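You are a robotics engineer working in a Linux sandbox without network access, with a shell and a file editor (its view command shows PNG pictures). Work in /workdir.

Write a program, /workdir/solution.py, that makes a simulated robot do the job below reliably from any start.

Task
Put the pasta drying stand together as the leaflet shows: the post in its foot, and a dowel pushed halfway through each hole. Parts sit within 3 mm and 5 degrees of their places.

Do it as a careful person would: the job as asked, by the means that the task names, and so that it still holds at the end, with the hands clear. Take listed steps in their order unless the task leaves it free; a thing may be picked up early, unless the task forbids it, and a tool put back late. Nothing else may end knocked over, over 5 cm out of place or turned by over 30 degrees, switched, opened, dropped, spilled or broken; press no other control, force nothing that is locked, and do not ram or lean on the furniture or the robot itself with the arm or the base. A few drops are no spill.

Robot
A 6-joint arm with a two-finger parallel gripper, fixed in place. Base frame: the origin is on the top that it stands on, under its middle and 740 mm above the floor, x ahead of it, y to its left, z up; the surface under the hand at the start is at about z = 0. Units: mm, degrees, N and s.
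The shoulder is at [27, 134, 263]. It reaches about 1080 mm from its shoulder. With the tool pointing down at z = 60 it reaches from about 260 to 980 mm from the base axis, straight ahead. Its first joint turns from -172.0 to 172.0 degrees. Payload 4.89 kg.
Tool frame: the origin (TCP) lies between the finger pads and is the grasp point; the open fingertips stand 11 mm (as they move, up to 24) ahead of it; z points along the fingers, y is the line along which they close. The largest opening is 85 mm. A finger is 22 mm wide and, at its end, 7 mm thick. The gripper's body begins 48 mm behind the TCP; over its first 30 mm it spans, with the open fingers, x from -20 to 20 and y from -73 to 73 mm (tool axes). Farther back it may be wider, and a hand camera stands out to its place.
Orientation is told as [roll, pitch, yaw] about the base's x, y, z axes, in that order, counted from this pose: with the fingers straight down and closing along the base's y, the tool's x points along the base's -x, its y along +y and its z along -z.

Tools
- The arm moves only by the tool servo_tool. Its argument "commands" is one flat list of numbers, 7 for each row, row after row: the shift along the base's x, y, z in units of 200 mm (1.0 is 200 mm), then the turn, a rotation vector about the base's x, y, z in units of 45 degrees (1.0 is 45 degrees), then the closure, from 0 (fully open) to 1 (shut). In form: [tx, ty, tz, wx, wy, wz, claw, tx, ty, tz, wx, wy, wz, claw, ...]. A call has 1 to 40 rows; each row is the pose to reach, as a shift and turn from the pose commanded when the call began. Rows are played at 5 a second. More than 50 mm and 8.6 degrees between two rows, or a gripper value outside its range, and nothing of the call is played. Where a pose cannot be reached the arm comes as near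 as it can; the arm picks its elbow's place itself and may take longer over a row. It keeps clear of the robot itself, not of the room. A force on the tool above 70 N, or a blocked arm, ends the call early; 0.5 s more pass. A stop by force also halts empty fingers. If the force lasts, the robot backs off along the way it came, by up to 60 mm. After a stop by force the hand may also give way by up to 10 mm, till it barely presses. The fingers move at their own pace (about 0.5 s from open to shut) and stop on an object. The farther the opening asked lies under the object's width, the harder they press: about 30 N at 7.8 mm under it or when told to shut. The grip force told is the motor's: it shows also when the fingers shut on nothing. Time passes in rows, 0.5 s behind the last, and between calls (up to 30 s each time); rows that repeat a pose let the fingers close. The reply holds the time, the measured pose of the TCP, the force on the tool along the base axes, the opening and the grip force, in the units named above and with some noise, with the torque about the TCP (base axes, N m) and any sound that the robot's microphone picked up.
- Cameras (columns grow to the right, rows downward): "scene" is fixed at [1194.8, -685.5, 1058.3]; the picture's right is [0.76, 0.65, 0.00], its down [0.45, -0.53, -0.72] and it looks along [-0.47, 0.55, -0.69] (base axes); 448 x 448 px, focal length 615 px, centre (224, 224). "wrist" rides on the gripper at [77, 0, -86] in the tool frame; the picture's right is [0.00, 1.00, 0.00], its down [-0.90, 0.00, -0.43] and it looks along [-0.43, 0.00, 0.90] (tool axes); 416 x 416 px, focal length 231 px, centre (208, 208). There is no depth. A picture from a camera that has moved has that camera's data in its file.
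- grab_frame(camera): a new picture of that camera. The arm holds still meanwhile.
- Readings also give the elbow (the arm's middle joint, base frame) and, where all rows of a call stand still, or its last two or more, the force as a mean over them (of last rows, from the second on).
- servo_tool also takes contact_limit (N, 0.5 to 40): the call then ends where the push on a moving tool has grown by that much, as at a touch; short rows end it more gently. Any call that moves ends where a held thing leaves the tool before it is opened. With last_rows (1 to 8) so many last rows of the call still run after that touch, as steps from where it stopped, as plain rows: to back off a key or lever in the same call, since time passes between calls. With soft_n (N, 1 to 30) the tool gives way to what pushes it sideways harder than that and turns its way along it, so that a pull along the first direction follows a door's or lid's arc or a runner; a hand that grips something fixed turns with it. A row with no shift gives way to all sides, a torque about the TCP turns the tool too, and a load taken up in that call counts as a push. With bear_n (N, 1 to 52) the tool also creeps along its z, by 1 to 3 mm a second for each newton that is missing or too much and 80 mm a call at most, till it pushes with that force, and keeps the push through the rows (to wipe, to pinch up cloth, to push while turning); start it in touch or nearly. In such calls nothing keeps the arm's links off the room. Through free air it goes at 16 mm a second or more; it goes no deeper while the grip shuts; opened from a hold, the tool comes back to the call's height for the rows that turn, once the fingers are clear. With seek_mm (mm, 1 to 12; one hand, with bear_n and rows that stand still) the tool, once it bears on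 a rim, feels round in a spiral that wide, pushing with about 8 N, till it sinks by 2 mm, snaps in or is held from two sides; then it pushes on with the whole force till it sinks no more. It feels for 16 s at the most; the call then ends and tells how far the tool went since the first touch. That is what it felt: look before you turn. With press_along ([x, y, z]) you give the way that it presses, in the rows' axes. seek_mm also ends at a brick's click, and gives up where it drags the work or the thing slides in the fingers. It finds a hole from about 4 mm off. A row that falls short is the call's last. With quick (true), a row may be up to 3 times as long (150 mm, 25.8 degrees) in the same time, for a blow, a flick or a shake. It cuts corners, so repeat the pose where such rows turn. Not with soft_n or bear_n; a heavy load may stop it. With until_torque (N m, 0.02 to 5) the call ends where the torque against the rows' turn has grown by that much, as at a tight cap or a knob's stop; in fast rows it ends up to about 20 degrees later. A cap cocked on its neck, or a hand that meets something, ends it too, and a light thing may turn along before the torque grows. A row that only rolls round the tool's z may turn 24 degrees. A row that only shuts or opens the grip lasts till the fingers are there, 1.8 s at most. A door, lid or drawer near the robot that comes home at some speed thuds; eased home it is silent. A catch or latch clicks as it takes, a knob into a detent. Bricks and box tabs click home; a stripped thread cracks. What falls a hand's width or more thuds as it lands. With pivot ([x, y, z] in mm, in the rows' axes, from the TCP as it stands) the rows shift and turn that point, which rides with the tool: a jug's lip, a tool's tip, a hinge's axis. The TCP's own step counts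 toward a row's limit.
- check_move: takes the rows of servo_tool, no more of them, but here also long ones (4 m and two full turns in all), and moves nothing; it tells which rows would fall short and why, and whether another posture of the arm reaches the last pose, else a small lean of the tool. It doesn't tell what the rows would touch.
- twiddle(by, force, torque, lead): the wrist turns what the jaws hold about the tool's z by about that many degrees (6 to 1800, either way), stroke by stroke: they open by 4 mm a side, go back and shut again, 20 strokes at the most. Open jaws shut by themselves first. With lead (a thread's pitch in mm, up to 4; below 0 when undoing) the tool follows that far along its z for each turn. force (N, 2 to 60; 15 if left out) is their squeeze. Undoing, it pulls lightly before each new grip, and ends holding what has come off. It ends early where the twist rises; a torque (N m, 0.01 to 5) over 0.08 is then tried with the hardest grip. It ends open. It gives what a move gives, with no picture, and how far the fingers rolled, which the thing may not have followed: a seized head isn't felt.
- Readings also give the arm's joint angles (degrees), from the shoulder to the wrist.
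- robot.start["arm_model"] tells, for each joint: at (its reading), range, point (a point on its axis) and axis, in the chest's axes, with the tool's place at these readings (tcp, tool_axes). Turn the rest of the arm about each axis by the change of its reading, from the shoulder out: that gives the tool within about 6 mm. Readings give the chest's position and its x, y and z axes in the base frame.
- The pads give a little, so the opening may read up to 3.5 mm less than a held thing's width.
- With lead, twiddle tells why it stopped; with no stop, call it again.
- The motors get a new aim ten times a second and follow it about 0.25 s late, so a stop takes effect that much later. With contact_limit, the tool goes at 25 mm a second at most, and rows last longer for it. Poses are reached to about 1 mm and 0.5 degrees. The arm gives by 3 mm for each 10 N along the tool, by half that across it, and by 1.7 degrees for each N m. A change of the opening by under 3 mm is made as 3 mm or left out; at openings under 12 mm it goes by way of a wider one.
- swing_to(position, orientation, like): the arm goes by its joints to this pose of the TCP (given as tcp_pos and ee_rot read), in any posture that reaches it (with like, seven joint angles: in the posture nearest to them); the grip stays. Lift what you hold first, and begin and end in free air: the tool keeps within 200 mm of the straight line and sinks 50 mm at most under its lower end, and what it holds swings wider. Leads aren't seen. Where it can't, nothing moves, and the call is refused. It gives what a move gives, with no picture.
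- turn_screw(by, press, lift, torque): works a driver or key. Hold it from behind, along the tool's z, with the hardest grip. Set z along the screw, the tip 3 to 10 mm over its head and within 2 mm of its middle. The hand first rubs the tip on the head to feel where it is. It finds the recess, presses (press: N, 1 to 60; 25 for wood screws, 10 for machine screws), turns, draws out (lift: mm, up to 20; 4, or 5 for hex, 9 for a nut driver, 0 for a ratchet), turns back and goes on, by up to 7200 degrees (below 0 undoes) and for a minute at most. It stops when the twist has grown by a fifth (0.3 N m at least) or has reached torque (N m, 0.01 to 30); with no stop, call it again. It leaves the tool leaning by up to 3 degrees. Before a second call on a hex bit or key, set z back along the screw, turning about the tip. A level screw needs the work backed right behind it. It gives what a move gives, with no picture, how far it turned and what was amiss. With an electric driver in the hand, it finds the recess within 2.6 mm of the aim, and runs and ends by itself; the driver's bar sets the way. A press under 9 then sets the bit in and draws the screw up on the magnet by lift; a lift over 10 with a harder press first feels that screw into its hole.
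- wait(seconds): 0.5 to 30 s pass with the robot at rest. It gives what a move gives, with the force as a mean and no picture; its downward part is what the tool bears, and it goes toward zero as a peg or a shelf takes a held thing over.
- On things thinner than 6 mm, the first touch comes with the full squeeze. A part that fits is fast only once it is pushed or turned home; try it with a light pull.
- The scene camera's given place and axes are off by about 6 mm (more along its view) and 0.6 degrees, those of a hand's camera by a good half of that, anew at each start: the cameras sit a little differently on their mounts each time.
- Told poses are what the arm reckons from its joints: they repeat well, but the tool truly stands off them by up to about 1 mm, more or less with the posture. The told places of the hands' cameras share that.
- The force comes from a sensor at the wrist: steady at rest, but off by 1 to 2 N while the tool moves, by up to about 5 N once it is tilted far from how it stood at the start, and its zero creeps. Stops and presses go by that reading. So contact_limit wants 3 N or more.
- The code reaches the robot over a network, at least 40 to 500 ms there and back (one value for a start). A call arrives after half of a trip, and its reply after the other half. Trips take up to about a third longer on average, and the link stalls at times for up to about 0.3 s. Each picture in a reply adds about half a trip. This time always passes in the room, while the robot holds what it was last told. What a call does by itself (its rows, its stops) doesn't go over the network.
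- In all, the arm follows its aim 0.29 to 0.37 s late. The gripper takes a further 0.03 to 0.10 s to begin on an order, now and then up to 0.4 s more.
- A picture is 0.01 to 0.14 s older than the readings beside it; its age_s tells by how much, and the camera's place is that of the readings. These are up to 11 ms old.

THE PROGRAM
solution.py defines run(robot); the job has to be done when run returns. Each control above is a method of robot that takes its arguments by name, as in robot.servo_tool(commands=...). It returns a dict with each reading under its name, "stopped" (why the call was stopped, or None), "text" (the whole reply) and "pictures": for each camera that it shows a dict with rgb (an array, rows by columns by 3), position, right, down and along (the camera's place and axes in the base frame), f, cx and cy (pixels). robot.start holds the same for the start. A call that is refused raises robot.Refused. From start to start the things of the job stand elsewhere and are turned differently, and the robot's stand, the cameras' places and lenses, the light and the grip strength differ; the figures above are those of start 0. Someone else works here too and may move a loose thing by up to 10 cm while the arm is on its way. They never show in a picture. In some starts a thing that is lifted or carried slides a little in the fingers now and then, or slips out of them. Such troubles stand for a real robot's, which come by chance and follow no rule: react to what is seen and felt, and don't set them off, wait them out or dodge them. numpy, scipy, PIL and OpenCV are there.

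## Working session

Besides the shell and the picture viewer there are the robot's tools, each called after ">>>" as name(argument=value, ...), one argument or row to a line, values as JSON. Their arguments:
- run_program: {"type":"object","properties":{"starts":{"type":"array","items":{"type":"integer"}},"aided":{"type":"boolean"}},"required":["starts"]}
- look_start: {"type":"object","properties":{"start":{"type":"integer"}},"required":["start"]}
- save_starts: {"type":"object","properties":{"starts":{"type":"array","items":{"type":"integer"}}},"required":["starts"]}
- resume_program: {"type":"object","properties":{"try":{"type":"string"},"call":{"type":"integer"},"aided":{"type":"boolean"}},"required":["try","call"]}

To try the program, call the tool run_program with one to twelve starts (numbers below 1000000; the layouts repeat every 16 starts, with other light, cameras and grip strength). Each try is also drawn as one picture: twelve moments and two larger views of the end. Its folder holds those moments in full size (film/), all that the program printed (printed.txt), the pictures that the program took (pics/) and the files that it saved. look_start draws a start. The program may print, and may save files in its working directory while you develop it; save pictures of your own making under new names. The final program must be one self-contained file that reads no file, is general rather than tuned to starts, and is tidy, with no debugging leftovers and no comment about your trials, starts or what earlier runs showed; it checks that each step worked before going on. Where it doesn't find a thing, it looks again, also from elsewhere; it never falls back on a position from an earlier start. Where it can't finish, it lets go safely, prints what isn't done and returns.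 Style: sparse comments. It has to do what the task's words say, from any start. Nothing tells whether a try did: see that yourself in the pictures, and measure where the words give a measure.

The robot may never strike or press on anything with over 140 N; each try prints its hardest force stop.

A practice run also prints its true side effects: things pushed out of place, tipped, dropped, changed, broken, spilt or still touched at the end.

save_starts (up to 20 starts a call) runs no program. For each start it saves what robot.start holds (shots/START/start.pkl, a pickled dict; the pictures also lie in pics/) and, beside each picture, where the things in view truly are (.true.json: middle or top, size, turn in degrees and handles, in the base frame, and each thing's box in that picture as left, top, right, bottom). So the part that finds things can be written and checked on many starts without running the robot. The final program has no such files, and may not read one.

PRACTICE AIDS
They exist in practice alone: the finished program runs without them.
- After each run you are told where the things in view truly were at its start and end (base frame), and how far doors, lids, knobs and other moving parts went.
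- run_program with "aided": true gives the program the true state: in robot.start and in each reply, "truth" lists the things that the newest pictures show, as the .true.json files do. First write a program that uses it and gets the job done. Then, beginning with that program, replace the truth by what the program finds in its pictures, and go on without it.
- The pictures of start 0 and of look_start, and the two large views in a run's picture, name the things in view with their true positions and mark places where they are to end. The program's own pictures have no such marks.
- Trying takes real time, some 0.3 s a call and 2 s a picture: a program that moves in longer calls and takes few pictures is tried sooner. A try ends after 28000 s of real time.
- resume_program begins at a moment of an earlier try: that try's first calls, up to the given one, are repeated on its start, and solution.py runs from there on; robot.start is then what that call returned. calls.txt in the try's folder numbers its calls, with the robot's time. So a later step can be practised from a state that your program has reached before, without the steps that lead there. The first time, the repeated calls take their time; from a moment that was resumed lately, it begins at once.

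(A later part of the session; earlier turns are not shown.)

```bash
cd /workdir && head -c 29000 src/p7*.py
```

```text
def rod_frame(T, flip):
    """A frame with x along a rod, or against it, and z as nearly upward as can be."""
    x = T[:3, 2] * (-1 if flip else 1)
    y = unit(np.cross(Z if abs(x[2]) < 0.9 else X, x))
    return np.column_stack([x, y, np.cross(x, y)])


def dowel_in(hole, depth, pitch=0.0, roll=0.0, yaw=0.0):
    """A dowel on the x axis of a hole's frame, its tip this far past the post's axis and dipping by pitch."""
    line_frame = hole @ pose(rotation=turn(yaw * Z) @ turn(pitch * Y) @ turn(roll * X))
    return line_frame @ lying((depth - DOWEL_HALF) * X, 0)


def dowel_hold(lean, tip, ahead=15.0):
    """A dowel's pose in the tool frame, with its tip this far from the fingers."""
    R = hand_turn(0, lean)
    return inverse(pose(-ahead * R[:, 2], R)) @ lying((tip - DOWEL_HALF) * X, 0)


def force_limit(height):
    """A level push at this height that neither slides nor tips the stand."""
    return min(1.5, 290 / height)


class Job:
    # Ways to hold a dowel: the tool's lean, the length ahead of the fingers, how near they can come to the post's axis.
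    GRIPS = ((25, 178, 48), (20, 145, 55), (12, 105, 70))
    SHOULDER_SWEEP = 232.0
    # The post's pivot in the socket, and the play in degrees of the post there and of a dowel in its hole.
    PIVOT_Z, PLAY, DROOP = 15.0, 2.0, 1.5

    def __init__(self, robot):
        self.arm = Arm(robot)
        self.room = self.arm.room
        self.foot = self.post = self.way_back = None
        self.seated = False
        self.loose = []
        self.filled = {}

    def persist(self, name, step, *args, tries=5):
        for self.arm.failures in range(tries):
            try:
                step(*args)
                self.arm.failures = 0
                return True
            except Trouble as trouble:
                print("%s: %s" % (name, trouble))
                self.let_go()
        self.arm.failures = 0
        return False

    def note_obstacles(self, filled=None):
        upright = self.post is not None and self.post[2, 2] > 0.9
        self.room.rods = [(*rod_ends(self.post, POST_HALF - 15), POST_R)] if upright else []
        self.room.rods += [(*rod_ends(self.post @ dowel_in(hole_pose(k), DOWEL_HALF + offset), DOWEL_HALF), DOWEL_R)
                           for k, offset in (self.filled if filled is None else filled).items()]

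    # Finding things

    def rise(self, middle):
        arm = self.arm
        up = max(0.0, 380 - arm.goal[2, 3]) * Z
        for inward in (0, 0.3, 0.6):
            T = shifted(arm.goal, up + inward * up[2] * unit((middle - arm.goal[:3, 3]) * (1, 1, 0)))
            if self.room.clearance(arm.kin.solve(T), arm.width)[0] > 12:
                break
        arm.slide(T, step=40)

    def look_down(self, q1, radius, yaw):
        """A picture from high up, with the first joint as near to q1 as is free."""
        arm = self.arm
        for q1 in np.linspace(max(q1, -103), max(arm.joints[0], -103), 12):
            position = arm.kin.base * (1, 1, 0) + radius * heading(q1) + arm.kin.side_wrist * heading(q1 + 90) + 480 * Z
            T = pose(position, hand_turn(q1 + yaw, -10))
            if self.room.clearance(arm.kin.solve(T), arm.width)[0] > 50:
                arm.travel(T)
                break
        view = arm.look()
        view.set_mount(arm.mount, 14)
        return view

    def look_round(self, middle):
        arm = self.arm
        way = (middle - arm.kin.base)[:2]
        q1 = azimuth(way) - np.degrees(np.arcsin(min(1, arm.kin.side_wrist / np.linalg.norm(way))))
        arm.set_opening(FULL_OPENING)
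        return [self.look_down(q1 + arm.room.random.uniform(-5, 5) * arm.failures, radius, yaw + arm.whim() / 3)
                for radius, yaw in ((520, 135), (720, 45), (720, -45), (520, -135))]

    def survey(self):
        """Finds the parts and what stands in the way, and learns how the hand's camera sits."""
        arm, room = self.arm, self.room
        scene = arm.overview()
        middle = scene.point_at(scene.centre, 0)
        score, foot = spot_foot([scene], middle, 700)
        middle = foot if score > 0.5 else middle
        self.rise(middle)
        views = [self.look_down(arm.joints[0], 520, 160)]
        room.leaflet = find_leaflet(views, arm.kin.base)
        views += self.look_round(middle)
        score, middle = spot_foot(views, middle, 600)
        if score < 0.6:
            raise Trouble("the foot was not found")
        mount, self.foot, _ = fit_mount(views, arm.mount, middle)
        for view in views:
            view.set_mount(mount, 14)
        room.leaflet = find_leaflet(views, middle)
        self.post = find_post(views, middle, 800)
        if room.leaflet is None or self.post is None:
            raise Trouble("the leaflet or the post was not found")
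        room.wall, room.ceiling = spot_wall(views, middle, room.leaflet), room.CLUTTER
        self.note_obstacles()
        self.make_room()
        self.calibrate()
        for view in views:
            view.set_mount(arm.mount, 4)
        self.loose = spot_dowels(views, middle, 800)

    def make_room(self):
        """Eases the leaflet back where its corner stands in the way of the arm's shoulder."""
        arm, room = self.arm, self.room
        for _ in range(3):
            radii = np.linalg.norm((place(room.leaflet, LEAFLET_TOP) - arm.kin.base)[:, :2], axis=1)
            if radii.min() > self.SHOULDER_SWEEP - 5:
                return
            back, options = room.leaflet[:3, 1], []
            for along, lean, roll in itertools.product((150, 125, 100), (15, 25), np.arange(-45, 46, 9)):
                R = hand_turn(azimuth(back), lean, roll)
                point = place(room.leaflet, (along * (-1, 1)[np.argmin(radii)], 65, 110))
                touch = pose(point - fingertip(0) * R[:, 2], R)
                way = [shifted(touch, 40 * Z - 40 * back), shifted(touch, -35 * back)]
                options.append((room.work_cost(way, 0) + (150 - along) / 5 + abs(roll) / 9, way + [touch]))
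            way = cheapest(options)
            if way is None:
                raise Trouble("the leaflet is in the way of the arm")
            arm.set_opening(0)
            arm.travel(way[0])
            arm.slide(way[1])
            arm.slide(shifted(way[2], min(55, self.SHOULDER_SWEEP - radii.min() - 4) * back), step=5, contact_limit=15)
            arm.slide(way[0])
            arm.set_opening(FULL_OPENING)
            leaflet = find_leaflet([self.look_down(arm.joints[0], 560, yaw) for yaw in (120, 160)], arm.kin.base)
            if leaflet is None:
                raise Trouble("the leaflet was not found again")
            room.leaflet = leaflet
        raise Trouble("the leaflet stays in the way of the arm")

    def calibrate(self):
        arm = self.arm
        middle, views = self.foot[:3, 3] * (1, 1, 0), []
        out = azimuth(middle - arm.kin.base)
        for yaw, lean, distance in ((-110, -10, 330), (-60, 15, 230), (-10, -30, 260), (40, -10, 200), (90, 12, 280),
                                    (130, -10, 230)):
            try:
                views.append(arm.look_at(middle + FOOT_TOP * Z, distance + np.array([0, 60, 130]),
                                         out + yaw + np.array([-15, 0, 15]), (lean, -10)))
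            except Trouble:
                continue
        if len(views) < 4:
            raise Trouble("too few views of the foot")
        mount, foot, share = fit_mount(views, arm.mount, spot_foot(views, middle, 250)[1])
        if share < 0.85:
            raise Trouble("the views of the foot disagree")
        arm.mount, self.foot = mount, foot

    def locate_foot(self, view):
        """Follows the foot in a view; True if it has moved."""
        model = DISC if self.seated else FOOT
        foot, share = fit_resting(model, [view], self.foot, (5, 3, 2), roll=0 if self.seated else 3)
        if share < 0.6:
            middle = spot_foot([view], self.foot[:3, 3], 280)[1]
            middle = fit_resting(DISC, [view], level_pose(middle, 0), (6, 3))[0][:3, 3]
            foot, share = fit_resting(model, [view], spot_socket([view], middle), (4, 2, 2), roll=5)
            if share < 0.5:
                raise Trouble("the foot was not found")
        moved = np.linalg.norm((foot - self.foot)[:2, 3])
        if moved > 2 or abs(turn_between(self.foot, foot)[2]) > 2.5:
            self.foot = foot
        return moved > 5

    # Taking and letting go

    def take(self, grasp, lift, width):
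        arm = self.arm
        arm.slide(drawn_back(grasp, 35))
        if not arm.slide(grasp, step=5, contact_limit=6):
            raise Trouble("the fingers met something")
        opening = arm.opening
        arm.set_opening(0)
        if abs(arm.width - width + 1) > 3:
            raise Trouble("the fingers closed on nothing, or on something else")
        self.way_back = ([grasp] + lift, opening)
        if not arm.slide(*lift, step=12):
            raise Trouble("it did not come up")

    def release(self, opening, distance=60):
        arm = self.arm
        arm.set_opening(opening)
        arm.load = self.way_back = None
        ways = [drawn_back(arm.goal, distance), shifted(arm.goal, distance * Z), drawn_back(arm.goal, distance / 3)]
        free = [T for T in ways if self.room.work_cost([arm.goal, T], opening) < np.inf]
        arm.slide((free + ways[-1:])[0], step=15)

    def let_go(self):
        """Lays down what is held where it came from, and gets the fingers clear."""
        arm = self.arm
        if self.way_back is not None and arm.width > 5:
            way, opening = self.way_back
            try:
                arm.travel(way[-1])
            except Trouble:
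                way = [shifted(arm.goal, -arm.goal[2, 3] * Z)]
            arm.slide(*way[::-1], step=5, contact_limit=4)
            self.release(opening)
        elif arm.opening < FULL_OPENING:
            self.release(max(arm.opening, arm.width + 14))

    def ease(self, start, end, radius, ahead):
        """Pushes a round face from start to end with the side of the shut fingers, this far behind their tips."""
        arm, options = self.arm, []
        way = unit(end - start)
        for flip, lean, roll in itertools.product((0, 180), (0, 10, -10, 20, -20, -32), (0, 15, -15, 30, -30, 45, -45)):
            R = hand_turn(azimuth(way), lean, roll) @ turn(flip * Z)
            face = R[:, 0] * np.sign(R[:, 0] @ way)
            offset = (11 + radius * abs(np.sin(np.radians(lean)))) * face + (fingertip(0) - ahead) * R[:, 2]
            first, last = pose(start - offset - 12 * way, R), pose(end - offset, R)
            path = [drawn_back(first, 45), first, last, shifted(last, -10 * way)]
            path.append(drawn_back(path[-1], 45))
            options.append((self.room.work_cost(path, 0) + abs(lean) / 2 + abs(roll) / 4 + flip / 60 + arm.whim(), path))
        path = cheapest(options, lambda path: arm.can_travel(path[0], 0))
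        if path is None:
            raise Trouble("no way to push from that side")
        arm.set_opening(0)
        arm.travel(path[0])
        try:
            if not arm.slide(path[1], step=5, contact_limit=3):
                raise Trouble("the fingers met something")
            arm.slide(path[1])
            zero = arm.force()
            for T in line(path[1], path[2], 13):
                arm.slide(T, step=3)
                if (zero - arm.force()) @ way > force_limit(end[2]):
                    break
        finally:
            back = shifted(arm.goal, -10 * way)
            arm.slide(back, drawn_back(back, 45), step=12)

    # The post

    def locate_post(self):
        for _ in range(3):
            if self.post is not None:
                self.note_obstacles()
                middle = self.post[:3, 3]
                self.arm.set_opening(FULL_OPENING)
                if self.post[2, 2] > 0.9:
                    view = self.arm.look_at(middle + 20 * Z, (290, 350, 430), leans=(25, 15, 35, 0))
                else:
                    view = self.arm.look_at(middle, (270, 330, 420), leans=(-10, -25, 5))
                self.post = find_post([view], middle, 300)
                if self.post is not None:
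                    self.note_obstacles()
                    return view
            self.post = find_post(self.look_round(self.foot[:3, 3]), self.foot[:3, 3], 800)
        raise Trouble("the post was not found")

    def seat_for(self, held):
        """The cheapest tool pose that has the held post in the socket, and its cost."""
        options = []
        for yaw in (0, 90, 180, 270):
            T = level_pose(np.append(self.foot[:2, 3], SEAT_Z), azimuth(self.foot[:3, 0]) + yaw) @ inverse(held)
            way = [shifted(T, 75 * Z), T, drawn_back(T, 60)]
            effort = self.room.effort(self.arm.joints, np.nan_to_num(self.arm.kin.solve(T)[0]))
            options.append((self.room.work_cost(way, 50) + effort / 200, T))
        return min(options, key=lambda pair: pair[0])

    def plan_post_grasp(self, view):
        arm, post = self.arm, self.post
        standing = post[2, 2] > 0.9
        things = [spot_grey(view, post[:3, 3], 220), self.foot[:3, 3] + FOOT_R * heading(np.arange(0, 360, 3.0))]
        things = np.vstack(things + [np.linspace(*rod_ends(T, DOWEL_HALF), 60) for T in self.loose]) * (1, 1, 0)
        things = things[rod_distance(things, *(rod_ends(post, POST_HALF) * (1, 1, 0) + [0 * Z, Z])) > POST_R + 2]
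        things = np.vstack([things + z * Z for z in (8, 18, 28)])
        self.room.rods, options = [], []
        for along, (yaw, lean), roll in itertools.product(
                (40, 20, 0, 60, -25, 85), ((0, -45), (0, -35), (0, -25), (180, 25), (0, -12), (180, 12)),
                np.arange(0, 360, 20) if standing else (0, 7, -7, 14, -14)):
            R = rod_frame(post, False) @ hand_turn(yaw, lean, roll)
            grasp = grip_pose(place(post, along * Z), R, 8, 2 * POST_R)
            if grasp is not None:
                local = place(inverse(grasp), things)
                gap = min(box_distance(local, (-11, -31, -60), (11, 31, 22)).min(),
                          box_distance(local, (-15, -53, -90), (15, 53, -22)).min())
                cost = abs(along - 30) / 8 + (45 - abs(lean)) / 2 + yaw / 30 + 6 * max(0, 6 - gap) + arm.whim()
                options.append((cost + (0 if standing else abs(roll) / 2), grasp))
        best = (np.inf, None)
        for cost, grasp in sorted(options, key=lambda pair: pair[0]):
            if cost < best[0]:
                cost += self.room.work_cost([drawn_back(grasp, 80), grasp, shifted(grasp, 60 * Z)], 46)
            if cost < best[0]:
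                best = min(best, (cost + self.seat_for(inverse(grasp) @ post)[0], grasp), key=lambda pair: pair[0])
        self.note_obstacles()
        if best[0] == np.inf:
            raise Trouble("no way to take the post")
        return best[1]

    def take_post(self):
        """Returns the post's pose in the tool frame."""
        arm = self.arm
        view = self.locate_post()
        held = inverse(self.plan_post_grasp(view)) @ self.post
        arm.set_opening(46 if self.post[2, 2] < 0.9 else 60)
        arm.travel(drawn_back(self.post @ inverse(held), 80))
        near = arm.look()
        post, share = fit_resting(POST, [near], self.post, (6, 3, 2), roll=3)
        if share < 0.45 or np.linalg.norm((post - self.post)[:3, 3]) > 8:
            raise Trouble("the post is not where it was")
        self.post = fit(POST, [view, near], post, post, (1, 1, 1, 0.3, 0.3, 3), (3, 2))[0]
        grasp = self.post @ inverse(held)
        self.room.rods = []
        self.take(grasp, [shifted(grasp, 60 * Z)], 2 * POST_R)
        arm.load = rod_spheres(held, POST_HALF, POST_R)
        return held

    def look_at_held_post(self, view, held):
        """The hold as the picture shows it. Unless the post has slid, only its roll is taken from there."""
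        T = view.tool @ held
        seen, share = fit(POST, [view], T, pose(view.tool[:3, 3], T[:3, :3]), (2, 2, 4, 2, 2, 4), (14, 7, 4, 2))
        if share < 0.3:
            raise Trouble("the post has shifted in the fingers")
        view.hide([place(seen, shape) for shape in POST.solids], 3)
        if np.linalg.norm(rod_ends(seen, POST_HALF) - rod_ends(T, POST_HALF), axis=1).max() < 5.5:
            seen = T @ level_pose((0, 0, 0), turn_between(T, seen) @ T[:3, 2])
        return inverse(view.tool) @ seen

    def lower_post(self, seat):
        """Lowers the tenon into the socket, feeling for it if need be; True if the post's shoulder rests on the foot."""
        arm = self.arm
        arm.slide(shifted(seat, 34 * Z))
        arm.slide(shifted(seat, 30 * Z))
        if arm.slide(shifted(seat, -8 * Z), step=2.5, contact_limit=4):
            return False
        if arm.tool[2, 3] - seat[2, 3] > 15:
            arm.bear([arm.goal] * 5, 9, seek_mm=6)
        if 4 < arm.tool[2, 3] - seat[2, 3] < 25:
            arm.bear([turned(arm.goal, twist * Z, self.foot[:3, 3]) for twist in (0, 1, 2, 3, 3, 1, -1, -2, -3, -3, -1, 0, 0)], 7)
        return abs(arm.tool[2, 3] - seat[2, 3]) < 6

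    def seat_post(self):
        arm = self.arm
        held = self.take_post()
        for miss in range(6):
            if miss % 2 == 0:
                view = arm.look_at(self.foot[:3, 3] + FOOT_TOP * Z, (300, 360, 440), leans=(-25, -10, 5))
                held = self.look_at_held_post(view, held)
                self.locate_foot(view)
            cost, seat = self.seat_for(held)
            if cost == np.inf:
                raise Trouble("no way to bring the post to the foot")
            target = seat @ held
            arm.travel(shifted(seat, 60 * Z))
            held = self.look_at_held_post(arm.look(), held)
            if self.lower_post(target @ inverse(held)):
                break
            arm.slide(shifted(seat, 60 * Z))
        else:
            raise Trouble("the tenon did not go into the socket")
        self.release(52)
        self.post, self.seated = target, True
        self.note_obstacles()
        try:
            self.check_stand((0, 3))
        except Trouble:
            self.seated = False
            raise

    def check_stand(self, holes):
        """Looks across these holes, and measures the foot, the post and every dowel in sight."""
        arm, views = self.arm, []
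        arm.set_opening(FULL_OPENING if arm.load is None else 0)
        for k in holes:
            hole = self.post @ hole_pose(k)
            yaws = azimuth(hole[:3, 0]) + np.add.outer([90, 270], [0, -15, 15, -30, 30]).ravel()
            middle = place(hole, self.filled.get(k, 0) * 0.6 * X) * (1, 1, 0.5) + 70 * Z
            views.append(arm.look_at(middle, (340, 400, 470), yaws, (5, -10, 20)))
            moved = self.locate_foot(views[-1])
            self.post = level_pose(np.append(self.foot[:2, 3], SEAT_Z), azimuth(self.post[:3, 0]))
            if moved:
                self.post = spot_holes(views[-1:], self.post, self.filled)[1]
            self.note_obstacles()
        pivot = level_pose(np.append(self.foot[:2, 3], self.PIVOT_Z), 0)
        post, share = fit(SEATED_POST, views, self.post, pivot, (0.3, 0.3, 0.3, 0.5, 0.5, 1), (7, 4, 2))
        if share < 0.4 or abs(post[2, 3] - SEAT_Z) > 3:
            raise Trouble("the post is not seated in the foot")
        self.post = post
        self.note_obstacles()
        return views

    def tilt(self):
        return np.degrees(np.arccos(min(1.0, self.post[2, 2])))

    def straighten_post(self):
        """Eases the post upright by its knob if it has stuck at a slant in the socket."""
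        knob = place(self.post, 132 * Z)
        back = unit((self.foot[:3, 3] - knob) * (1, 1, 0))
        self.ease(knob - 12.6 * back, np.append(self.foot[:2, 3], knob[2]) - 12.6 * back, 0, 2)

    # The dowels

    def hole_frame(self, k, side):
        hole = self.post @ hole_pose(k)
        return level_pose(hole[:3, 3], azimuth(hole[:3, 0]) + side)

    def aim_pose(self, k, held, side, roll):
        return dowel_in(shifted(self.hole_frame(k, side), -6 * Z), -60, self.PLAY, roll) @ inverse(held)

    def plan_insertion(self, k, held, depth, start=None):
        """(side, roll) from which a dowel held like this can be brought to that depth, or None."""
        load, options = rod_spheres(held, DOWEL_HALF, DOWEL_R), []
        for side, roll in itertools.product((0, 180), (0, 12, -12, 24, -24)):
            end = dowel_in(self.hole_frame(k, side), depth, self.PLAY, roll) @ inverse(held)
            way = [self.aim_pose(k, held, side, roll), end, drawn_back(end, 60)]
            options.append((self.room.work_cost(way, 10, load) + abs(roll) / 2 + self.arm.whim(), (side, roll)))
        return cheapest(options, lambda entry: self.arm.can_travel(self.aim_pose(k, held, *entry), 10, load, start))

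    def pick_options(self, dowel, lean, tip):
        """(cost, (grasp, the dowel's pose in the tool frame, the way up)) for each free way to take a dowel."""
        arm, room = self.arm, self.room
        for flip, roll in itertools.product((False, True), (0, 8, -8, 16, -16)):
            R = rod_frame(dowel, flip)
            point = dowel[:3, 3] + (DOWEL_HALF - tip) * R[:, 0]
            grasp = grip_pose(point, R @ hand_turn(0, lean, roll), 15, 2 * DOWEL_R)
            if grasp is None:
                continue
            held = dowel_hold(lean, tip, (point - grasp[:3, 3]) @ grasp[:3, 2])
            above = arm.kin.solve(drawn_back(grasp, 55))[0]
            gap = room.clearance(above, 30)[0]
            cost = room.work_cost([drawn_back(grasp, 55), grasp], 30) if gap > 6 else np.inf
            if cost < np.inf:
                cost += max(0, 25 - gap) + abs(roll) + room.effort(arm.joints, above) / 150 + arm.whim()
                out = R[:, 0] * np.sign(R[:, 0] @ (point - arm.kin.base)) * (1, 1, 0)
                for draw, height in itertools.product((0, 50, 100), (75, 45)):
                    lift = [shifted(grasp, draw * a * out + b * Z) for a, b in ((0, 22), (1, 24), (1, height))]
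                    extra = room.work_cost(lift, 10, rod_spheres(held, DOWEL_HALF, DOWEL_R))
                    if extra < np.inf:
                        yield cost + extra + draw / 20 - height / 10, (grasp, held, lift)

    def hardest_first(self, dowels):
        """The dowels, led by those for which a full stand would leave the fewest grips."""
        self.note_obstacles(dict.fromkeys(range(len(HOLES)), 0))
        ease = [sum(any(self.pick_options(T, lean, tip)) for lean, tip, _ in self.GRIPS) + self.arm.whim() / 6 for T in dowels]
        self.note_obstacles()
        return [dowels[i] for i in np.argsort(ease, kind="stable")]

    def plan_dowel(self, k, dowels):
        """(grasp, hold, way up, way into the hole, depth allowed) for the first dowel that can be brought to hole k."""
        for dowel, (lean, tip, nearest) in itertools.product(dowels, self.GRIPS):
            pick = cheapest(self.pick_options(dowel, lean, tip), lambda pick: self.arm.can_travel(drawn_back(pick[0], 55), 30))
            entry = pick and self.plan_insertion(k, pick[1], tip - nearest, pick[2][-1])
            if entry:
                return (*pick, entry, tip - nearest)
        return None

    def locate_dowel(self, k):
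        """The plan for a loose dowel that has just been seen from close by."""
        arm, searched = self.arm, 0
        arm.set_opening(FULL_OPENING)
        while searched < 3:
            plan = self.plan_dowel(k, self.hardest_first(self.loose))
            if plan is None:
                views, searched = self.look_round(self.foot[:3, 3]), searched + 1
                self.loose = [T for z in (REST_Z, DOWEL_R) for T in spot_dowels(views, self.foot[:3, 3], 850, z)]
                continue
            middle = (plan[0] @ plan[1])[:3, 3]
            view = arm.look_at(middle, (320, 390, 470))
            view.hide(self.stand_shapes(), 3)
            seen = sorted(find_dowels(view, middle, 280), key=lambda T: np.linalg.norm(T[:3, 3] - middle))
            self.loose = [T for T in self.loose if np.linalg.norm(T[:3, 3] - middle) > 15
                          and all(rod_distance(T[:3, 3], *rod_ends(S, DOWEL_HALF)) > 25 for S in seen)]
            plan = self.plan_dowel(k, seen)
            if plan is not None:
                self.loose += seen
                return plan
        raise Trouble("no loose dowel was found within reach")

    def stand_shapes(self):
        return [place(self.post, shape) for shape in SEATED_POST.solids] + [
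            place(self.post @ dowel_in(hole_pose(k), DOWEL_HALF + offset), DOWEL_SHAPE) for k, offset in self.filled.items()]

    def push(self, hole, held, roll, end):
        """Slides the held dowel into the hole in short steps, easing it where it binds. Returns the depth reached.
        The post leans with the push, so the dowel dips as much and overshoots by the post's play."""
        arm = self.arm
        depth, stop = -24, end + (hole[2, 3] - self.PIVOT_Z) * np.radians(self.PLAY)
        slant, easings = (self.PLAY, 0.0), [(3.2, 0), (0.8, 0), (2, 1.8), (2, -1.8), (3.2, 1.8), (0.8, -1.8)]

        def tool(depth, pitch, yaw):
            return dowel_in(shifted(hole, 0.5 * Z), depth, pitch, roll, yaw) @ inverse(held)

        arm.slide(tool(depth, *slant), step=12)
        zero = arm.force()
        while depth != stop:
            step = 10 if depth < 30 else 16
            ahead = stop if stop - depth <= step + 2 else depth + step
            free = arm.slide(tool(ahead, *slant), step=step / 2)
            if arm.width < 5:
                raise Trouble("the dowel slipped out of the fingers")
            if free and (zero - arm.force()) @ hole[:3, 0] < force_limit(hole[2, 3]):
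                depth = ahead
            elif depth < -5 or not easings:
                arm.slide(tool(depth, *slant), step=5)
                return depth
            else:
                depth -= 4
                arm.slide(tool(depth, *slant), step=4)
                slant = easings.pop(0)
        arm.slide(tool(end, 0, slant[1]), step=4)
        return end

    def aim(self, k, held, side, roll):
        """Holds the dowel before hole k and measures both in one picture. Returns the hole's frame and the hold."""
        arm = self.arm
        arm.travel(self.aim_pose(k, held, side, roll))
        view = arm.look()
        frame = pose(place(view.tool, 15 * Z), (view.tool @ held)[:3, :3])
        guesses = [turned(view.tool @ held, tilt * frame[:3, 1], frame[:3, 3]) @ pose(slip * Z)
                   for tilt in (0, 4, -4, 8) for slip in (0, -4, 4, -8, 8)]
        dowel, share = fit_any(HELD_DOWEL, [view], guesses, frame, (1, 0.5, 3, 0.3, 1.5, 0.01), (10, 5, 3, 2))
        if share < 0.6:
            raise Trouble("the dowel has shifted in the fingers")
        view.hide([place(dowel, DOWEL_SHAPE)], 3)
        pivot = pose(np.append(self.foot[:2, 3], self.PIVOT_Z), self.hole_frame(k, side)[:3, :3])
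        post, _ = fit(SEATED_POST, [view], self.post, pivot, (0.05, 1, 1, 0.5, 0.02, 0.05), (7, 4, 2))
        hole = level_pose((post @ hole_pose(k))[:3, 3], azimuth(pivot[:3, 0]))
        return hole if shows_hole(view, hole) else None, inverse(view.tool) @ dowel

    def take_dowel(self, k):
        """Returns the dowel's pose in the tool frame, the way into hole k and the depth that it allows."""
        arm = self.arm
        grasp, held, lift, entry, reach = self.locate_dowel(k)
        dowel = grasp @ held
        arm.set_opening(30)
        arm.travel(drawn_back(grasp, 55))
        frame = level_pose(dowel[:3, 3], azimuth(dowel[:3, 2]))
        seen, share = fit(HELD_DOWEL, [arm.look()], dowel, frame, (1, 5, 0.1, 0.01, 0.01, 1), (8, 4, 2))
        shift = (seen - dowel)[:3, 3]
        if share < 0.5 or np.linalg.norm(shift) > 8:
            raise Trouble("the dowel is not where it was")
        self.take(shifted(grasp, shift), [shifted(T, shift) for T in lift], 2 * DOWEL_R)
        arm.load = rod_spheres(held, DOWEL_HALF, DOWEL_R)
        return dowel, held, entry, reach

    def insert_dowel(self, k):
        arm = self.arm
        dowel, held, (side, roll), reach = self.take_dowel(k)
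        end = reach - 5 if reach < DOWEL_HALF else DOWEL_HALF
        for dy, dz in ((0, 0), (0, -1), (0, 1.5), (1.2, 0), (-1.2, 0)):
            hole, held = self.aim(k, held, side, roll)
            if hole is None:
                self.check_stand([k])
                side, roll = self.plan_insertion(k, held, reach) or (side, roll)
                continue
            hole = hole @ pose((0, dy, dz))
            depth = self.push(hole, held, roll, end)
            if depth > 25:
                break
            arm.slide(*[dowel_in(hole, d, -1.5, roll) @ inverse(held) for d in (depth - 4, -25, -60)], step=6)
        else:
            raise Trouble("the dowel did not go into the hole")
        self.loose = [T for T in self.loose if np.linalg.norm((T - dowel)[:3, 3]) > 15]
        self.release(24)
        self.filled[k] = (depth - DOWEL_H
```

```bash
cd /workdir && sed -n '/def insert_dowel/,$p' src/p7*.py; cat sim.py t_route.py
```

```text
    def insert_dowel(self, k):
        arm = self.arm
        dowel, held, (side, roll), reach = self.take_dowel(k)
        end = reach - 5 if reach < DOWEL_HALF else DOWEL_HALF
        for dy, dz in ((0, 0), (0, -1), (0, 1.5), (1.2, 0), (-1.2, 0)):
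            hole, held = self.aim(k, held, side, roll)
            if hole is None:
                self.check_stand([k])
                side, roll = self.plan_insertion(k, held, reach) or (side, roll)
                continue
            hole = hole @ pose((0, dy, dz))
            depth = self.push(hole, held, roll, end)
            if depth > 25:
                break
            arm.slide(*[dowel_in(hole, d, -1.5, roll) @ inverse(held) for d in (depth - 4, -25, -60)], step=6)
        else:
            raise Trouble("the dowel did not go into the hole")
        self.loose = [T for T in self.loose if np.linalg.norm((T - dowel)[:3, 3]) > 15]
        self.release(24)
        self.filled[k] = (depth - DOWEL_HALF) * (1 if side == 0 else -1)
        self.note_obstacles()

    def measure_dowel(self, k, views):
        """The pose of the dowel in hole k, or None if its ends were not seen."""
        hole = self.post @ hole_pose(k)
        droop = self.DROOP * np.sign(self.filled[k]) * (abs(self.filled[k]) > POST_R)
        guess = dowel_in(shifted(hole, -0.3 * Z), DOWEL_HALF + self.filled[k], droop)
        dowel = fit(DOWEL, views, guess, hole, (0.01, 0.1, 0.1, 0.01, 0.05, 1), (5, 3, 2))[0]
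        shift, ends = find_ends(views, dowel, 40)
        if ends < 0.7:
            return None
        dowel = dowel @ pose(shift * Z)
        self.filled[k] = place(inverse(hole), dowel[:3, 3])[0]
        self.note_obstacles()
        return dowel

    def centre_dowel(self, k):
        extra = pushed = 0.0
        for _ in range(6):
            dowel = self.measure_dowel(k, self.check_stand([k]))
            if dowel is None:
                raise Trouble("the dowel was not seen in its hole")
            off = self.filled[k]
            if abs(off) < 1.3:
                return
            extra = extra + abs(off) if 0 < off * pushed and abs(off) < 8 else 0.0
            out = dowel[:3, 2] * np.sign(off)
            tail = dowel[:3, 3] + DOWEL_HALF * out
            self.ease(tail, tail - (abs(off) + extra) * out + 0.01 * abs(off) * Z, 3.5, 12)
            self.filled[k], pushed = 0.0, off
            self.note_obstacles()
        raise Trouble("the dowel does not stay centred")

    def fill_hole(self, k):
        if k not in self.filled:
            self.insert_dowel(k)
        self.centre_dowel(k)

    def finish(self):
        for _ in range(3):
            views = self.check_stand((1, 4))
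            off = [k for k in self.filled if self.measure_dowel(k, views) is None or abs(self.filled[k]) > 2]
            if not off and self.tilt() < 0.7:
                return
            for k in off:
                self.centre_dowel(k)
            if not off:
                self.straighten_post()
        raise Trouble("the stand does not stay true")

    def do(self):
        """Returns what is not done."""
        if not self.persist("looking round", self.survey, tries=3):
            return ["everything"]
        if not self.persist("post", self.seat_post, tries=7):
            return ["the post", "all dowels"]
        undone = ["dowel %d" % (k + 1) for k in range(len(HOLES)) if not self.persist("dowel %d" % (k + 1), self.fill_hole, k)]
        if not self.persist("last check", self.finish, tries=3):
            undone.append("the last check")
        return undone


def run(robot):
    job = Job(robot)
    try:
        undone = job.do()
    except robot.Refused as refusal:
        undone = ["the rest of the job (%s)" % refusal]
    job.let_go()
    print("Not done: " + ", ".join(undone) if undone else "The stand is assembled.")
import sys,time,itertools
from feas import *
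from t_route import job
import full as F
from scipy.spatial.transform import Rotation
np.set_printoptions(precision=0,suppress=True,linewidth=220)
class V:
    def __init__(s,a): s.tool=a.tool
    def hide(s,*a): pass
    def set_mount(s,*a): pass
def play(self,poses,learn=.5,**o):
    poses=list(poses); q=self.kin.solve(poses); S['rows']+=len(poses)
    if np.isnan(q).any(): print('   NAN in play',[f.function for f in __import__('inspect').stack(0)[1:4]]); q=q[~np.isnan(q).any(1)]
    if len(q)==0: return False
    T=poses[-1]; self.goal=T
    self.reply=dict(self.reply,**{'tcp_pos':T[:3,3],'ee_rot':Rotation.from_matrix(T[:3,:3]@DOWN).as_euler('xyz',degrees=True),'joint angles':np.insert(q[-1],2,0),'grip_width':max(self.opening,9.6),'stopped':None,'ft_force':[0,0,0]})
    return True
S=dict(rows=0)
Arm.play=play; Arm.look=lambda s:V(s)
F.fit=lambda m,v,T,*a,**k:(T,1.0); F.shows_hole=lambda *a:True; F.find_ends=lambda *a:(0,1.0)
for i in map(int,sys.argv[1:]):
    J=job(i); t=time.time(); S['rows']=0; J.arm.room.random=np.random.default_rng(int(time.time()))
    if i in(10,14):
        r=np.linalg.norm((place(J.room.leaflet,LEAFLET_TOP)-K.base)[:,:2],axis=1).min(); J.room.leaflet=shifted(J.room.leaflet,min(48,232-r)*J.room.leaflet[:3,1])
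    ALL=list(J.loose); F.find_dowels=lambda v,m,h:[T for T in ALL if np.linalg.norm(T[:3,3]-m)<150 and not any(np.linalg.norm((T-U)[:3,3])<5 for U in used)]
    F.spot_dowels=lambda *a:[T for T in ALL if not any(np.linalg.norm((T-U)[:3,3])<5 for U in used)]
    used=[]; out=[]; td=Job.take_dowel
    def take(k):
        r=td(J,k); S['last']=r; return r
    J.take_dowel=take
    for k in range(len(ALL)):
        ok=J.persist('d%d'%k,J.fill_hole,k,tries=3)
        if ok: used.append(S['last'][0]); out.append('%s/%d'%(S['last'][2],S['last'][3]))
        else: out.append('FAIL')
        if ok and k==2:
            for off in (4,-4):
                J.filled[k]=off; J.persist('c%d'%k,J.centre_dowel,k,tries=2)
    print("  dowels done %.0fs"%(time.time()-t),flush=True)
    for k in list(J.filled):
        for off in (3,-3):
            J.filled[k]=off; J.persist('c%d'%k,J.centre_dowel,k,tries=2)
    P=J.post
    for a in (0,90,180,270): J.post=turned(P,2*heading(a),J.foot[:3,3]); J.persist('straighten',J.straighten_post,tries=2)
    J.post=P; J.persist('finish',J.finish,tries=2)
    print('L',i,*out,'rows',S['rows'],'%.0fs'%(time.time()-t),flush=True)
from feas import *
from types import SimpleNamespace
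np.set_printoptions(precision=1,suppress=True,linewidth=220)
def job(i,filled=()):
    L,r=room(i); J=Job(SimpleNamespace(start=start(i))); J.room=J.arm.room=r; r.ceiling=r.CLUTTER
    f=L['round foot'][0]; J.foot=level_pose([*f['centre'][:2],0],f['yaw']); J.post=shifted(J.foot,SEAT_Z*Z); J.filled={k:0 for k in filled}; J.seated=True
    J.loose=[lying(np.array(d['centre'],float),d['yaw']) for d in L['dowel']]
    J.note_obstacles(); return J
if __name__=='__main__':
    J=job(0,range(3)); r=J.room
    D=[d for d in J.loose if d[0,3]<500]
    dowel,held,lift,_,_=J.plan_dowel(3,D); g=dowel@inverse(held); print(g[:3,3],g[:3,2])
    for b in (0,55,100,150):
        q=K.solve(drawn_back(g,b)); print(b,q,r.clearance(q,30),r.clearance(q,30,working=True))
    q=K.solve(drawn_back(g,55))[0]
    print(r.route(J.arm.joints,q,30) is not None)
```

```bash
cd /workdir && cat src/p3*.py src/p4*.py
```

```text
def tool_pose(reply):
    return pose(reply["tcp_pos"], Rotation.from_euler("xyz", reply["ee_rot"], degrees=True).as_matrix() @ DOWN)


def camera_pose(picture):
    u, _, vt = np.linalg.svd(np.column_stack([picture["right"], picture["down"], picture["along"]]))
    return pose(picture["position"], u @ vt)


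def nudge(x):
    """The pose change of six numbers: a shift and a rotation vector in degrees."""
    return pose(x[:3], turn(x[3:]))


def box_corners(xs, ys, zs):
    return np.array(list(itertools.product(xs, ys, zs)), float)


def fingertip(opening):
    """How far the fingertips stand ahead of the TCP."""
    return np.sqrt(57.1 ** 2 - (opening / 2 - 4.9) ** 2) - 34


def gripper_shapes(opening):
    """Convex pieces of the gripper, in the tool frame."""
    half, joint = opening / 2, fingertip(opening) - 45
    pad = box_corners((-11, 11), (half + 0.3, half + 8), (joint + 6, joint + 45))
    heel = box_corners((-14, 14), (half + 5, half + 30), (joint - 14, joint - 2))
    finger = [pad, np.vstack([heel, box_corners((-8, 8), (half + 7, half + 13), (joint + 28,))]),
              np.vstack([box_corners((-19.5, 19.5), (half + 3.5, half + 15), (joint - 6, joint + 3)),
                         box_corners((-19.5, 19.5), (8, 20), (-77,))]),
              np.vstack([heel, box_corners((-14, 14), (20, 66), (-72,))])]
    body = np.vstack([box_corners((-18, 18), (-18, 18), (-55,)), box_corners((-36, 36), (-36, 36), (-80,))])
    return finger + [shape * (1, -1, 1) for shape in finger] + [body]


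class View:
    """A picture with its camera. A view from the hand also holds the tool pose and hides the robot."""

    def __init__(self, picture, mount, tool=None, opening=None):
        self.rgb = picture["rgb"].astype(np.float32)
        self.log = np.log(self.rgb + 10)
        self.f, self.centre = picture["f"], np.array([picture["cx"], picture["cy"]]) - 0.5
        self.tool, self.opening = tool, opening
        self.set_mount(mount)
        self.table = table_colour(self.log[::3, ::3][self.clear[::3, ::3] > 0])

    def set_mount(self, mount, margin=0):
        self.camera = mount if self.tool is None else self.tool @ mount
        self.eye = self.camera[:3, 3]
        self.clear = np.pad(np.ones(np.subtract(self.rgb.shape[:2], 4), np.uint8), 2)
        if self.tool is not None:
            self.hide([place(self.tool, shape) for shape in gripper_shapes(self.opening)], margin)
            self.hide([box_corners(*np.linspace(*PLATE, 6).T)], 5)

    def hide(self, shapes, margin=0):
        for shape in shapes:
            shape = shape[(shape - self.eye) @ self.camera[:3, 2] > 1]
            if len(shape):
                hull = cv2.convexHull(np.clip(self.pixels(shape), -5000, 5000).round().astype(np.int32))
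                cv2.fillConvexPoly(self.clear, hull, 0)
                cv2.polylines(self.clear, [hull], True, 0, 2 * margin + 1)

    def pixels(self, points, camera=None):
        camera = self.camera if camera is None else camera
        local = (points - camera[:3, 3]) @ camera[:3, :3]
        return local[..., :2] / np.maximum(local[..., 2:], 1.0) * self.f + self.centre

    def point_at(self, pixel, height):
        ray = self.camera[:3, :3] @ np.append((pixel - self.centre) / self.f, 1)
        return self.eye + ray * (height - self.eye[2]) / ray[2]

    def sample(self, image, uv):
        """The image's values at these pixels, and whether each is in plain sight."""
        flat = np.clip(uv, -9, 9000).astype(np.float32).reshape(-1, 2)
        grid = np.resize(flat, (-(-len(flat) // 1000), 1000, 2))
        values = cv2.remap(image, grid, None, cv2.INTER_LINEAR, borderMode=cv2.BORDER_REPLICATE)
        seen = cv2.remap(self.clear, grid, None, cv2.INTER_NEAREST)
        values = values.reshape((-1,) + image.shape[2:])[:len(flat)]
        return values.reshape(uv.shape[:-1] + image.shape[2:]), seen.ravel()[:len(flat)].reshape(uv.shape[:-1]) > 0


class TopView:
    """Views redrawn as one map of a level; colours are logarithms, counted from the table's."""

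    def __init__(self, views, middle, half, pitch, height):
        self.pitch, self.n = pitch, int(half / pitch)
        steps = np.arange(-self.n, self.n + 1) * pitch
        offsets = np.stack(np.broadcast_arrays(steps[None, :], steps[:, None], 0.0), -1)
        self.points = offsets + (middle[0], middle[1], height)
        layers = []
        for view in views:
            log, seen = view.sample(view.log, view.pixels(self.points))
            layers.append(np.where(seen[..., None], log - view.table, 9))
        layers = np.sort(layers, 0)
        count = np.sum(layers < 9, 0, keepdims=True)
        self.seen = (count[0, ..., 0] > 0) & (np.linalg.norm(offsets, axis=-1) < half)
        median = sum(np.take_along_axis(layers, i, 0)[0] for i in (count // 2, (count - 1) // 2)) / 2
        self.colour = np.where(self.seen[..., None], median, 0).astype(np.float32)

    def peaks(self, score, apart, count):
        score = score.copy()
        for _ in range(count):
            row, column = np.unravel_index(np.argmax(score), score.shape)
            yield float(score[row, column]), row, column
            cv2.circle(score, (int(column), int(row)), int(apart / self.pitch), -9.0, -1)

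    def bars(self, channels, respond, length, cap, apart=20, count=1, angles=np.arange(0, 180, 2.0)):
        """The best (score, middle, yaw) of straight things. respond gets a function that reads the channels
        at a distance to the left of the thing; its answer should be high along it and low past its ends."""
        size, turn_point = (2 * self.n + 1,) * 2, (float(self.n),) * 2
        image = np.dstack([channels, self.seen]).astype(np.float32)
        best, yaws = np.full(size, -9.0, np.float32), np.zeros(size)
        inner, outer = (int(span / self.pitch / 2) * 2 + 1 for span in (length, length + 2 * cap))
        for angle in angles:
            matrix = cv2.getRotationMatrix2D(turn_point, float(angle), 1.0)
            level, seen = cv2.warpAffine(image, matrix, size), [True]

            def beside(distance):
                rows = np.roll(level, -int(round(distance / self.pitch)), 0)
                seen[0] = seen[0] & (rows[..., -1] > 0.99)
                return rows[..., :-1]

            response = respond(beside)
            response = np.where(seen[0], response, 0.25).astype(np.float32)
            within, whole = (cv2.boxFilter(response, -1, (n, 1), normalize=False) for n in (inner, outer))
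            score = within / inner - 0.4 * (whole - within) / (outer - inner)
            score = cv2.warpAffine(score, matrix, size, flags=cv2.INTER_LINEAR | cv2.WARP_INVERSE_MAP)
            yaws[score > best] = angle
            best = np.maximum(best, score)
        return [(score, self.points[row, column], yaws[row, column])
                for score, row, column in self.peaks(best, apart, count)]


def table_colour(log):
    """The table is the brighter part of what is strongly orange."""
    warmth = log[:, 0] - log[:, 2]
    orange = log[(warmth > 0.5) & (log[:, 1] - log[:, 2] > 0.55 * warmth)]
    if len(orange) < 20:
        return np.log(np.float32([210, 160, 95]))
    return np.median(orange[orange[:, 1] >= np.median(orange[:, 1])], 0)




def ramp(values, low, high):
    return np.clip((values - low) / (high - low), 0, 1)


def paleness(colour):
    return colour @ np.float32([0, 0.4, 0.6])


def redness(colour):
    return colour @ np.float32([1, -1.7, 0.7])


def lying(middle, yaw):
    """The pose of a level rod."""
    return pose(middle, turn(yaw * Z) @ turn(90 * Y))


def spot_foot(views, middle, half):
    """(score, middle) of the best pale disc."""
    top = TopView(views, middle, half, 3.0, FOOT_TOP)
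    pale = cv2.GaussianBlur(paleness(top.colour), (0, 0), 1)
    score = np.zeros(pale.shape, np.float32)
    for way in heading(np.arange(0, 360, 12.0)):
        (core, a), (inner, b), (outer, c) = (
            [np.roll(image, np.round(-way[1::-1] * radius / top.pitch).astype(int), (0, 1)) for image in (pale, top.seen)]
            for radius in (45, FOOT_R - 8, FOOT_R + 8))
        score += np.where(a & b & c, np.clip((np.minimum(inner, core + 0.1) - outer) / 0.2, -1, 1), 0.2) / 30
    value, row, column = next(top.peaks(score, 0, 1))
    return value, top.points[row, column] * (1, 1, 0)


def spot_socket(views, middle):
    """The foot's pose, turned like the dark square in its middle."""
    angles = np.arange(0, 360, 5.0)
    rings = middle + FOOT_TOP * Z + np.multiply.outer([10.5, 11.5, 12.5, 13.5], heading(angles))
    pale = sum(paleness(view.sample(view.log, view.pixels(rings))[0]).sum(0) for view in views)
    return level_pose(middle, np.degrees(np.angle(pale @ np.exp(4j * np.radians(angles)))) / 4)


def spot_dowels(views, middle, half, height=REST_Z):
    """Poses of thin pale bars over the table, the likeliest first."""
    top = TopView(views, middle, half, 2.5, height)
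    channels = np.dstack([paleness(top.colour), top.colour @ np.float32([1, 0, -1])])

    def respond(beside):
        core, left, right = beside(0), beside(12.5), beside(-12.5)
        wood = ramp(np.maximum(np.maximum(left, right), beside(22))[..., 1], -0.35, -0.15)
        return wood * ramp(core[..., 0] - np.maximum(left, right)[..., 0], 0.0, 0.22) * ramp(core[..., 0], -0.25, 0.0)

    found = []
    for score, at, yaw in top.bars(channels, respond, 2 * DOWEL_HALF, 25, 30, 16):
        if score > 0.55 and all(rod_distance(at, *rod_ends(T, DOWEL_HALF)) > 18 for T in found):
            found.append(lying(at, yaw))
    return found


def spot_post(views, middle, half):
    """Likely poses of the post, lying or standing, either way round."""
    def post_colour(top):
        colour = cv2.GaussianBlur(top.colour, (0, 0), 1)
        return ramp(redness(colour), 0.11, 0.19) * ramp(-colour[..., 1], 0.0, 0.2)

    def respond(beside):
        return np.minimum(beside(8), beside(-8))[..., 0] - np.maximum(beside(36), beside(-36))[..., 0]

    top = TopView(views, middle, half, 4.0, POST_R)
    bars = top.bars(post_colour(top), respond, 2 * POST_HALF - 10, 30, 40, 2, np.arange(0, 180, 3.0))
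    votes = sum(post_colour(TopView([view], middle, half, 4.0, z)) for view in views for z in (40, 90, 140, 190, 240))
    peaks = top.peaks(votes - cv2.GaussianBlur(votes, (0, 0), 8), 40, 2)
    return ([lying(at, yaw + flip) for _, at, yaw in bars for flip in (0, 180)]
            + [pose(top.points[row, column] + (POST_HALF - POST_R) * Z) for _, row, column in peaks])


def spot_holes(views, T, filled=()):
    """(darkness, pose): the post turned about its axis so that its empty holes fall on the dark spots."""
    def darkness(roll):
        total = 0.0
        for view, k, side in itertools.product(views, range(len(HOLES)), (1, -1)):
            H = T @ level_pose((0, 0, 0), roll) @ hole_pose(k)
            spots = place(H, [(16 * side, 0, z) for z in (0, -11, 11)])
            facing = unit(view.eye - spots[0]) @ H[:3, 0] * side
            log, seen = view.sample(view.log, view.pixels(spots))
            dark = np.clip(log[1:, 0].min() - log[0, 0], -0.5, 0.5) * (-1 if k in filled else 1)
            total += seen.all() * ramp(facing, 0.3, 0.6) * dark
        return total

    best = max(np.arange(0, 180, 4.0), key=darkness)
    return darkness(best), T @ level_pose((0, 0, 0), best)


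def shows_hole(view, hole):
    """Whether the post's wood, with something much darker within it, is seen at the mouth of a hole."""
    ring = np.roll(heading(np.arange(0, 360, 20.0)), 1, 1)
    inner, _ = view.sample(view.log, view.pixels(place(hole, 4.2 * ring - 14.6 * X)))
    outer, seen = view.sample(view.log, view.pixels(place(hole, 9.5 * ring - 15.5 * X)))
    wood = seen & (redness(outer - view.table) > 0.08)
    return wood.mean() > 0.5 and np.mean(inner[:, 0] < np.median(outer[wood, 0]) - 0.25) > 0.35


def spot_grey(view, middle, half):
    """Points on the grey holders and whatever else is not of wood."""
    top = TopView([view], middle, half, 3.0, 20.0)
    return top.points[top.seen & (cv2.medianBlur(top.colour @ np.float32([1, 0, -1]), 3) < -0.42)]


def spot_leaflet(views, middle, half):
    """Likely poses of the leaflet: the middle of its lower edge, with the card on the side of y."""
    top = TopView(views, middle, half, 5.0, 0.0)
    channels = np.dstack([top.colour @ np.float32([-1, 0, 1]), top.colour[..., 2]])

    def respond(beside):
        card, table = np.minimum(beside(10), beside(20)), np.minimum(beside(-10), beside(-20))
        return ramp(np.minimum(*np.moveaxis(card - table, -1, 0)), 0.05, 0.35) * ramp(card[..., 0], 0.1, 0.3)

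    return [level_pose(at, yaw) for _, at, yaw in top.bars(channels, respond, 420, 60, 60, 5, np.arange(0, 360, 3.0))]


def spot_wall(views, middle, leaflet):
    """The wall behind the leaflet, found by the table's front edge, as a pose with y into it."""
    top = TopView(views, middle, 800, 5.0, 0.0)
    floor = cv2.GaussianBlur(redness(top.colour) - 0.3 * top.colour[..., 1], (0, 0), 1)
    inner = cv2.erode(top.seen.astype(np.uint8), np.ones((7, 7), np.uint8)) > 0
    slope, offsets = np.stack(np.gradient(floor)[::-1], -1)[inner], (top.points - middle)[inner]
    edges = []
    for yaw in azimuth(leaflet[:3, 0]) + np.arange(-35, 36):
        out = heading(yaw - 90)
        steps = np.bincount(np.clip(offsets @ out / 5, 0, 99).astype(int), np.clip(slope @ out[:2], -0.025, 0.025), 100)
        steps = np.convolve(steps[20:99], [1, 1, 1], "same")
        edges.append((steps.max(), 5 * np.argmax(steps) + 102.5, yaw))
    _, distance, yaw = max(edges)
    return level_pose(middle + heading(yaw + 90) * (TABLE_DEPTH - distance), yaw)
```

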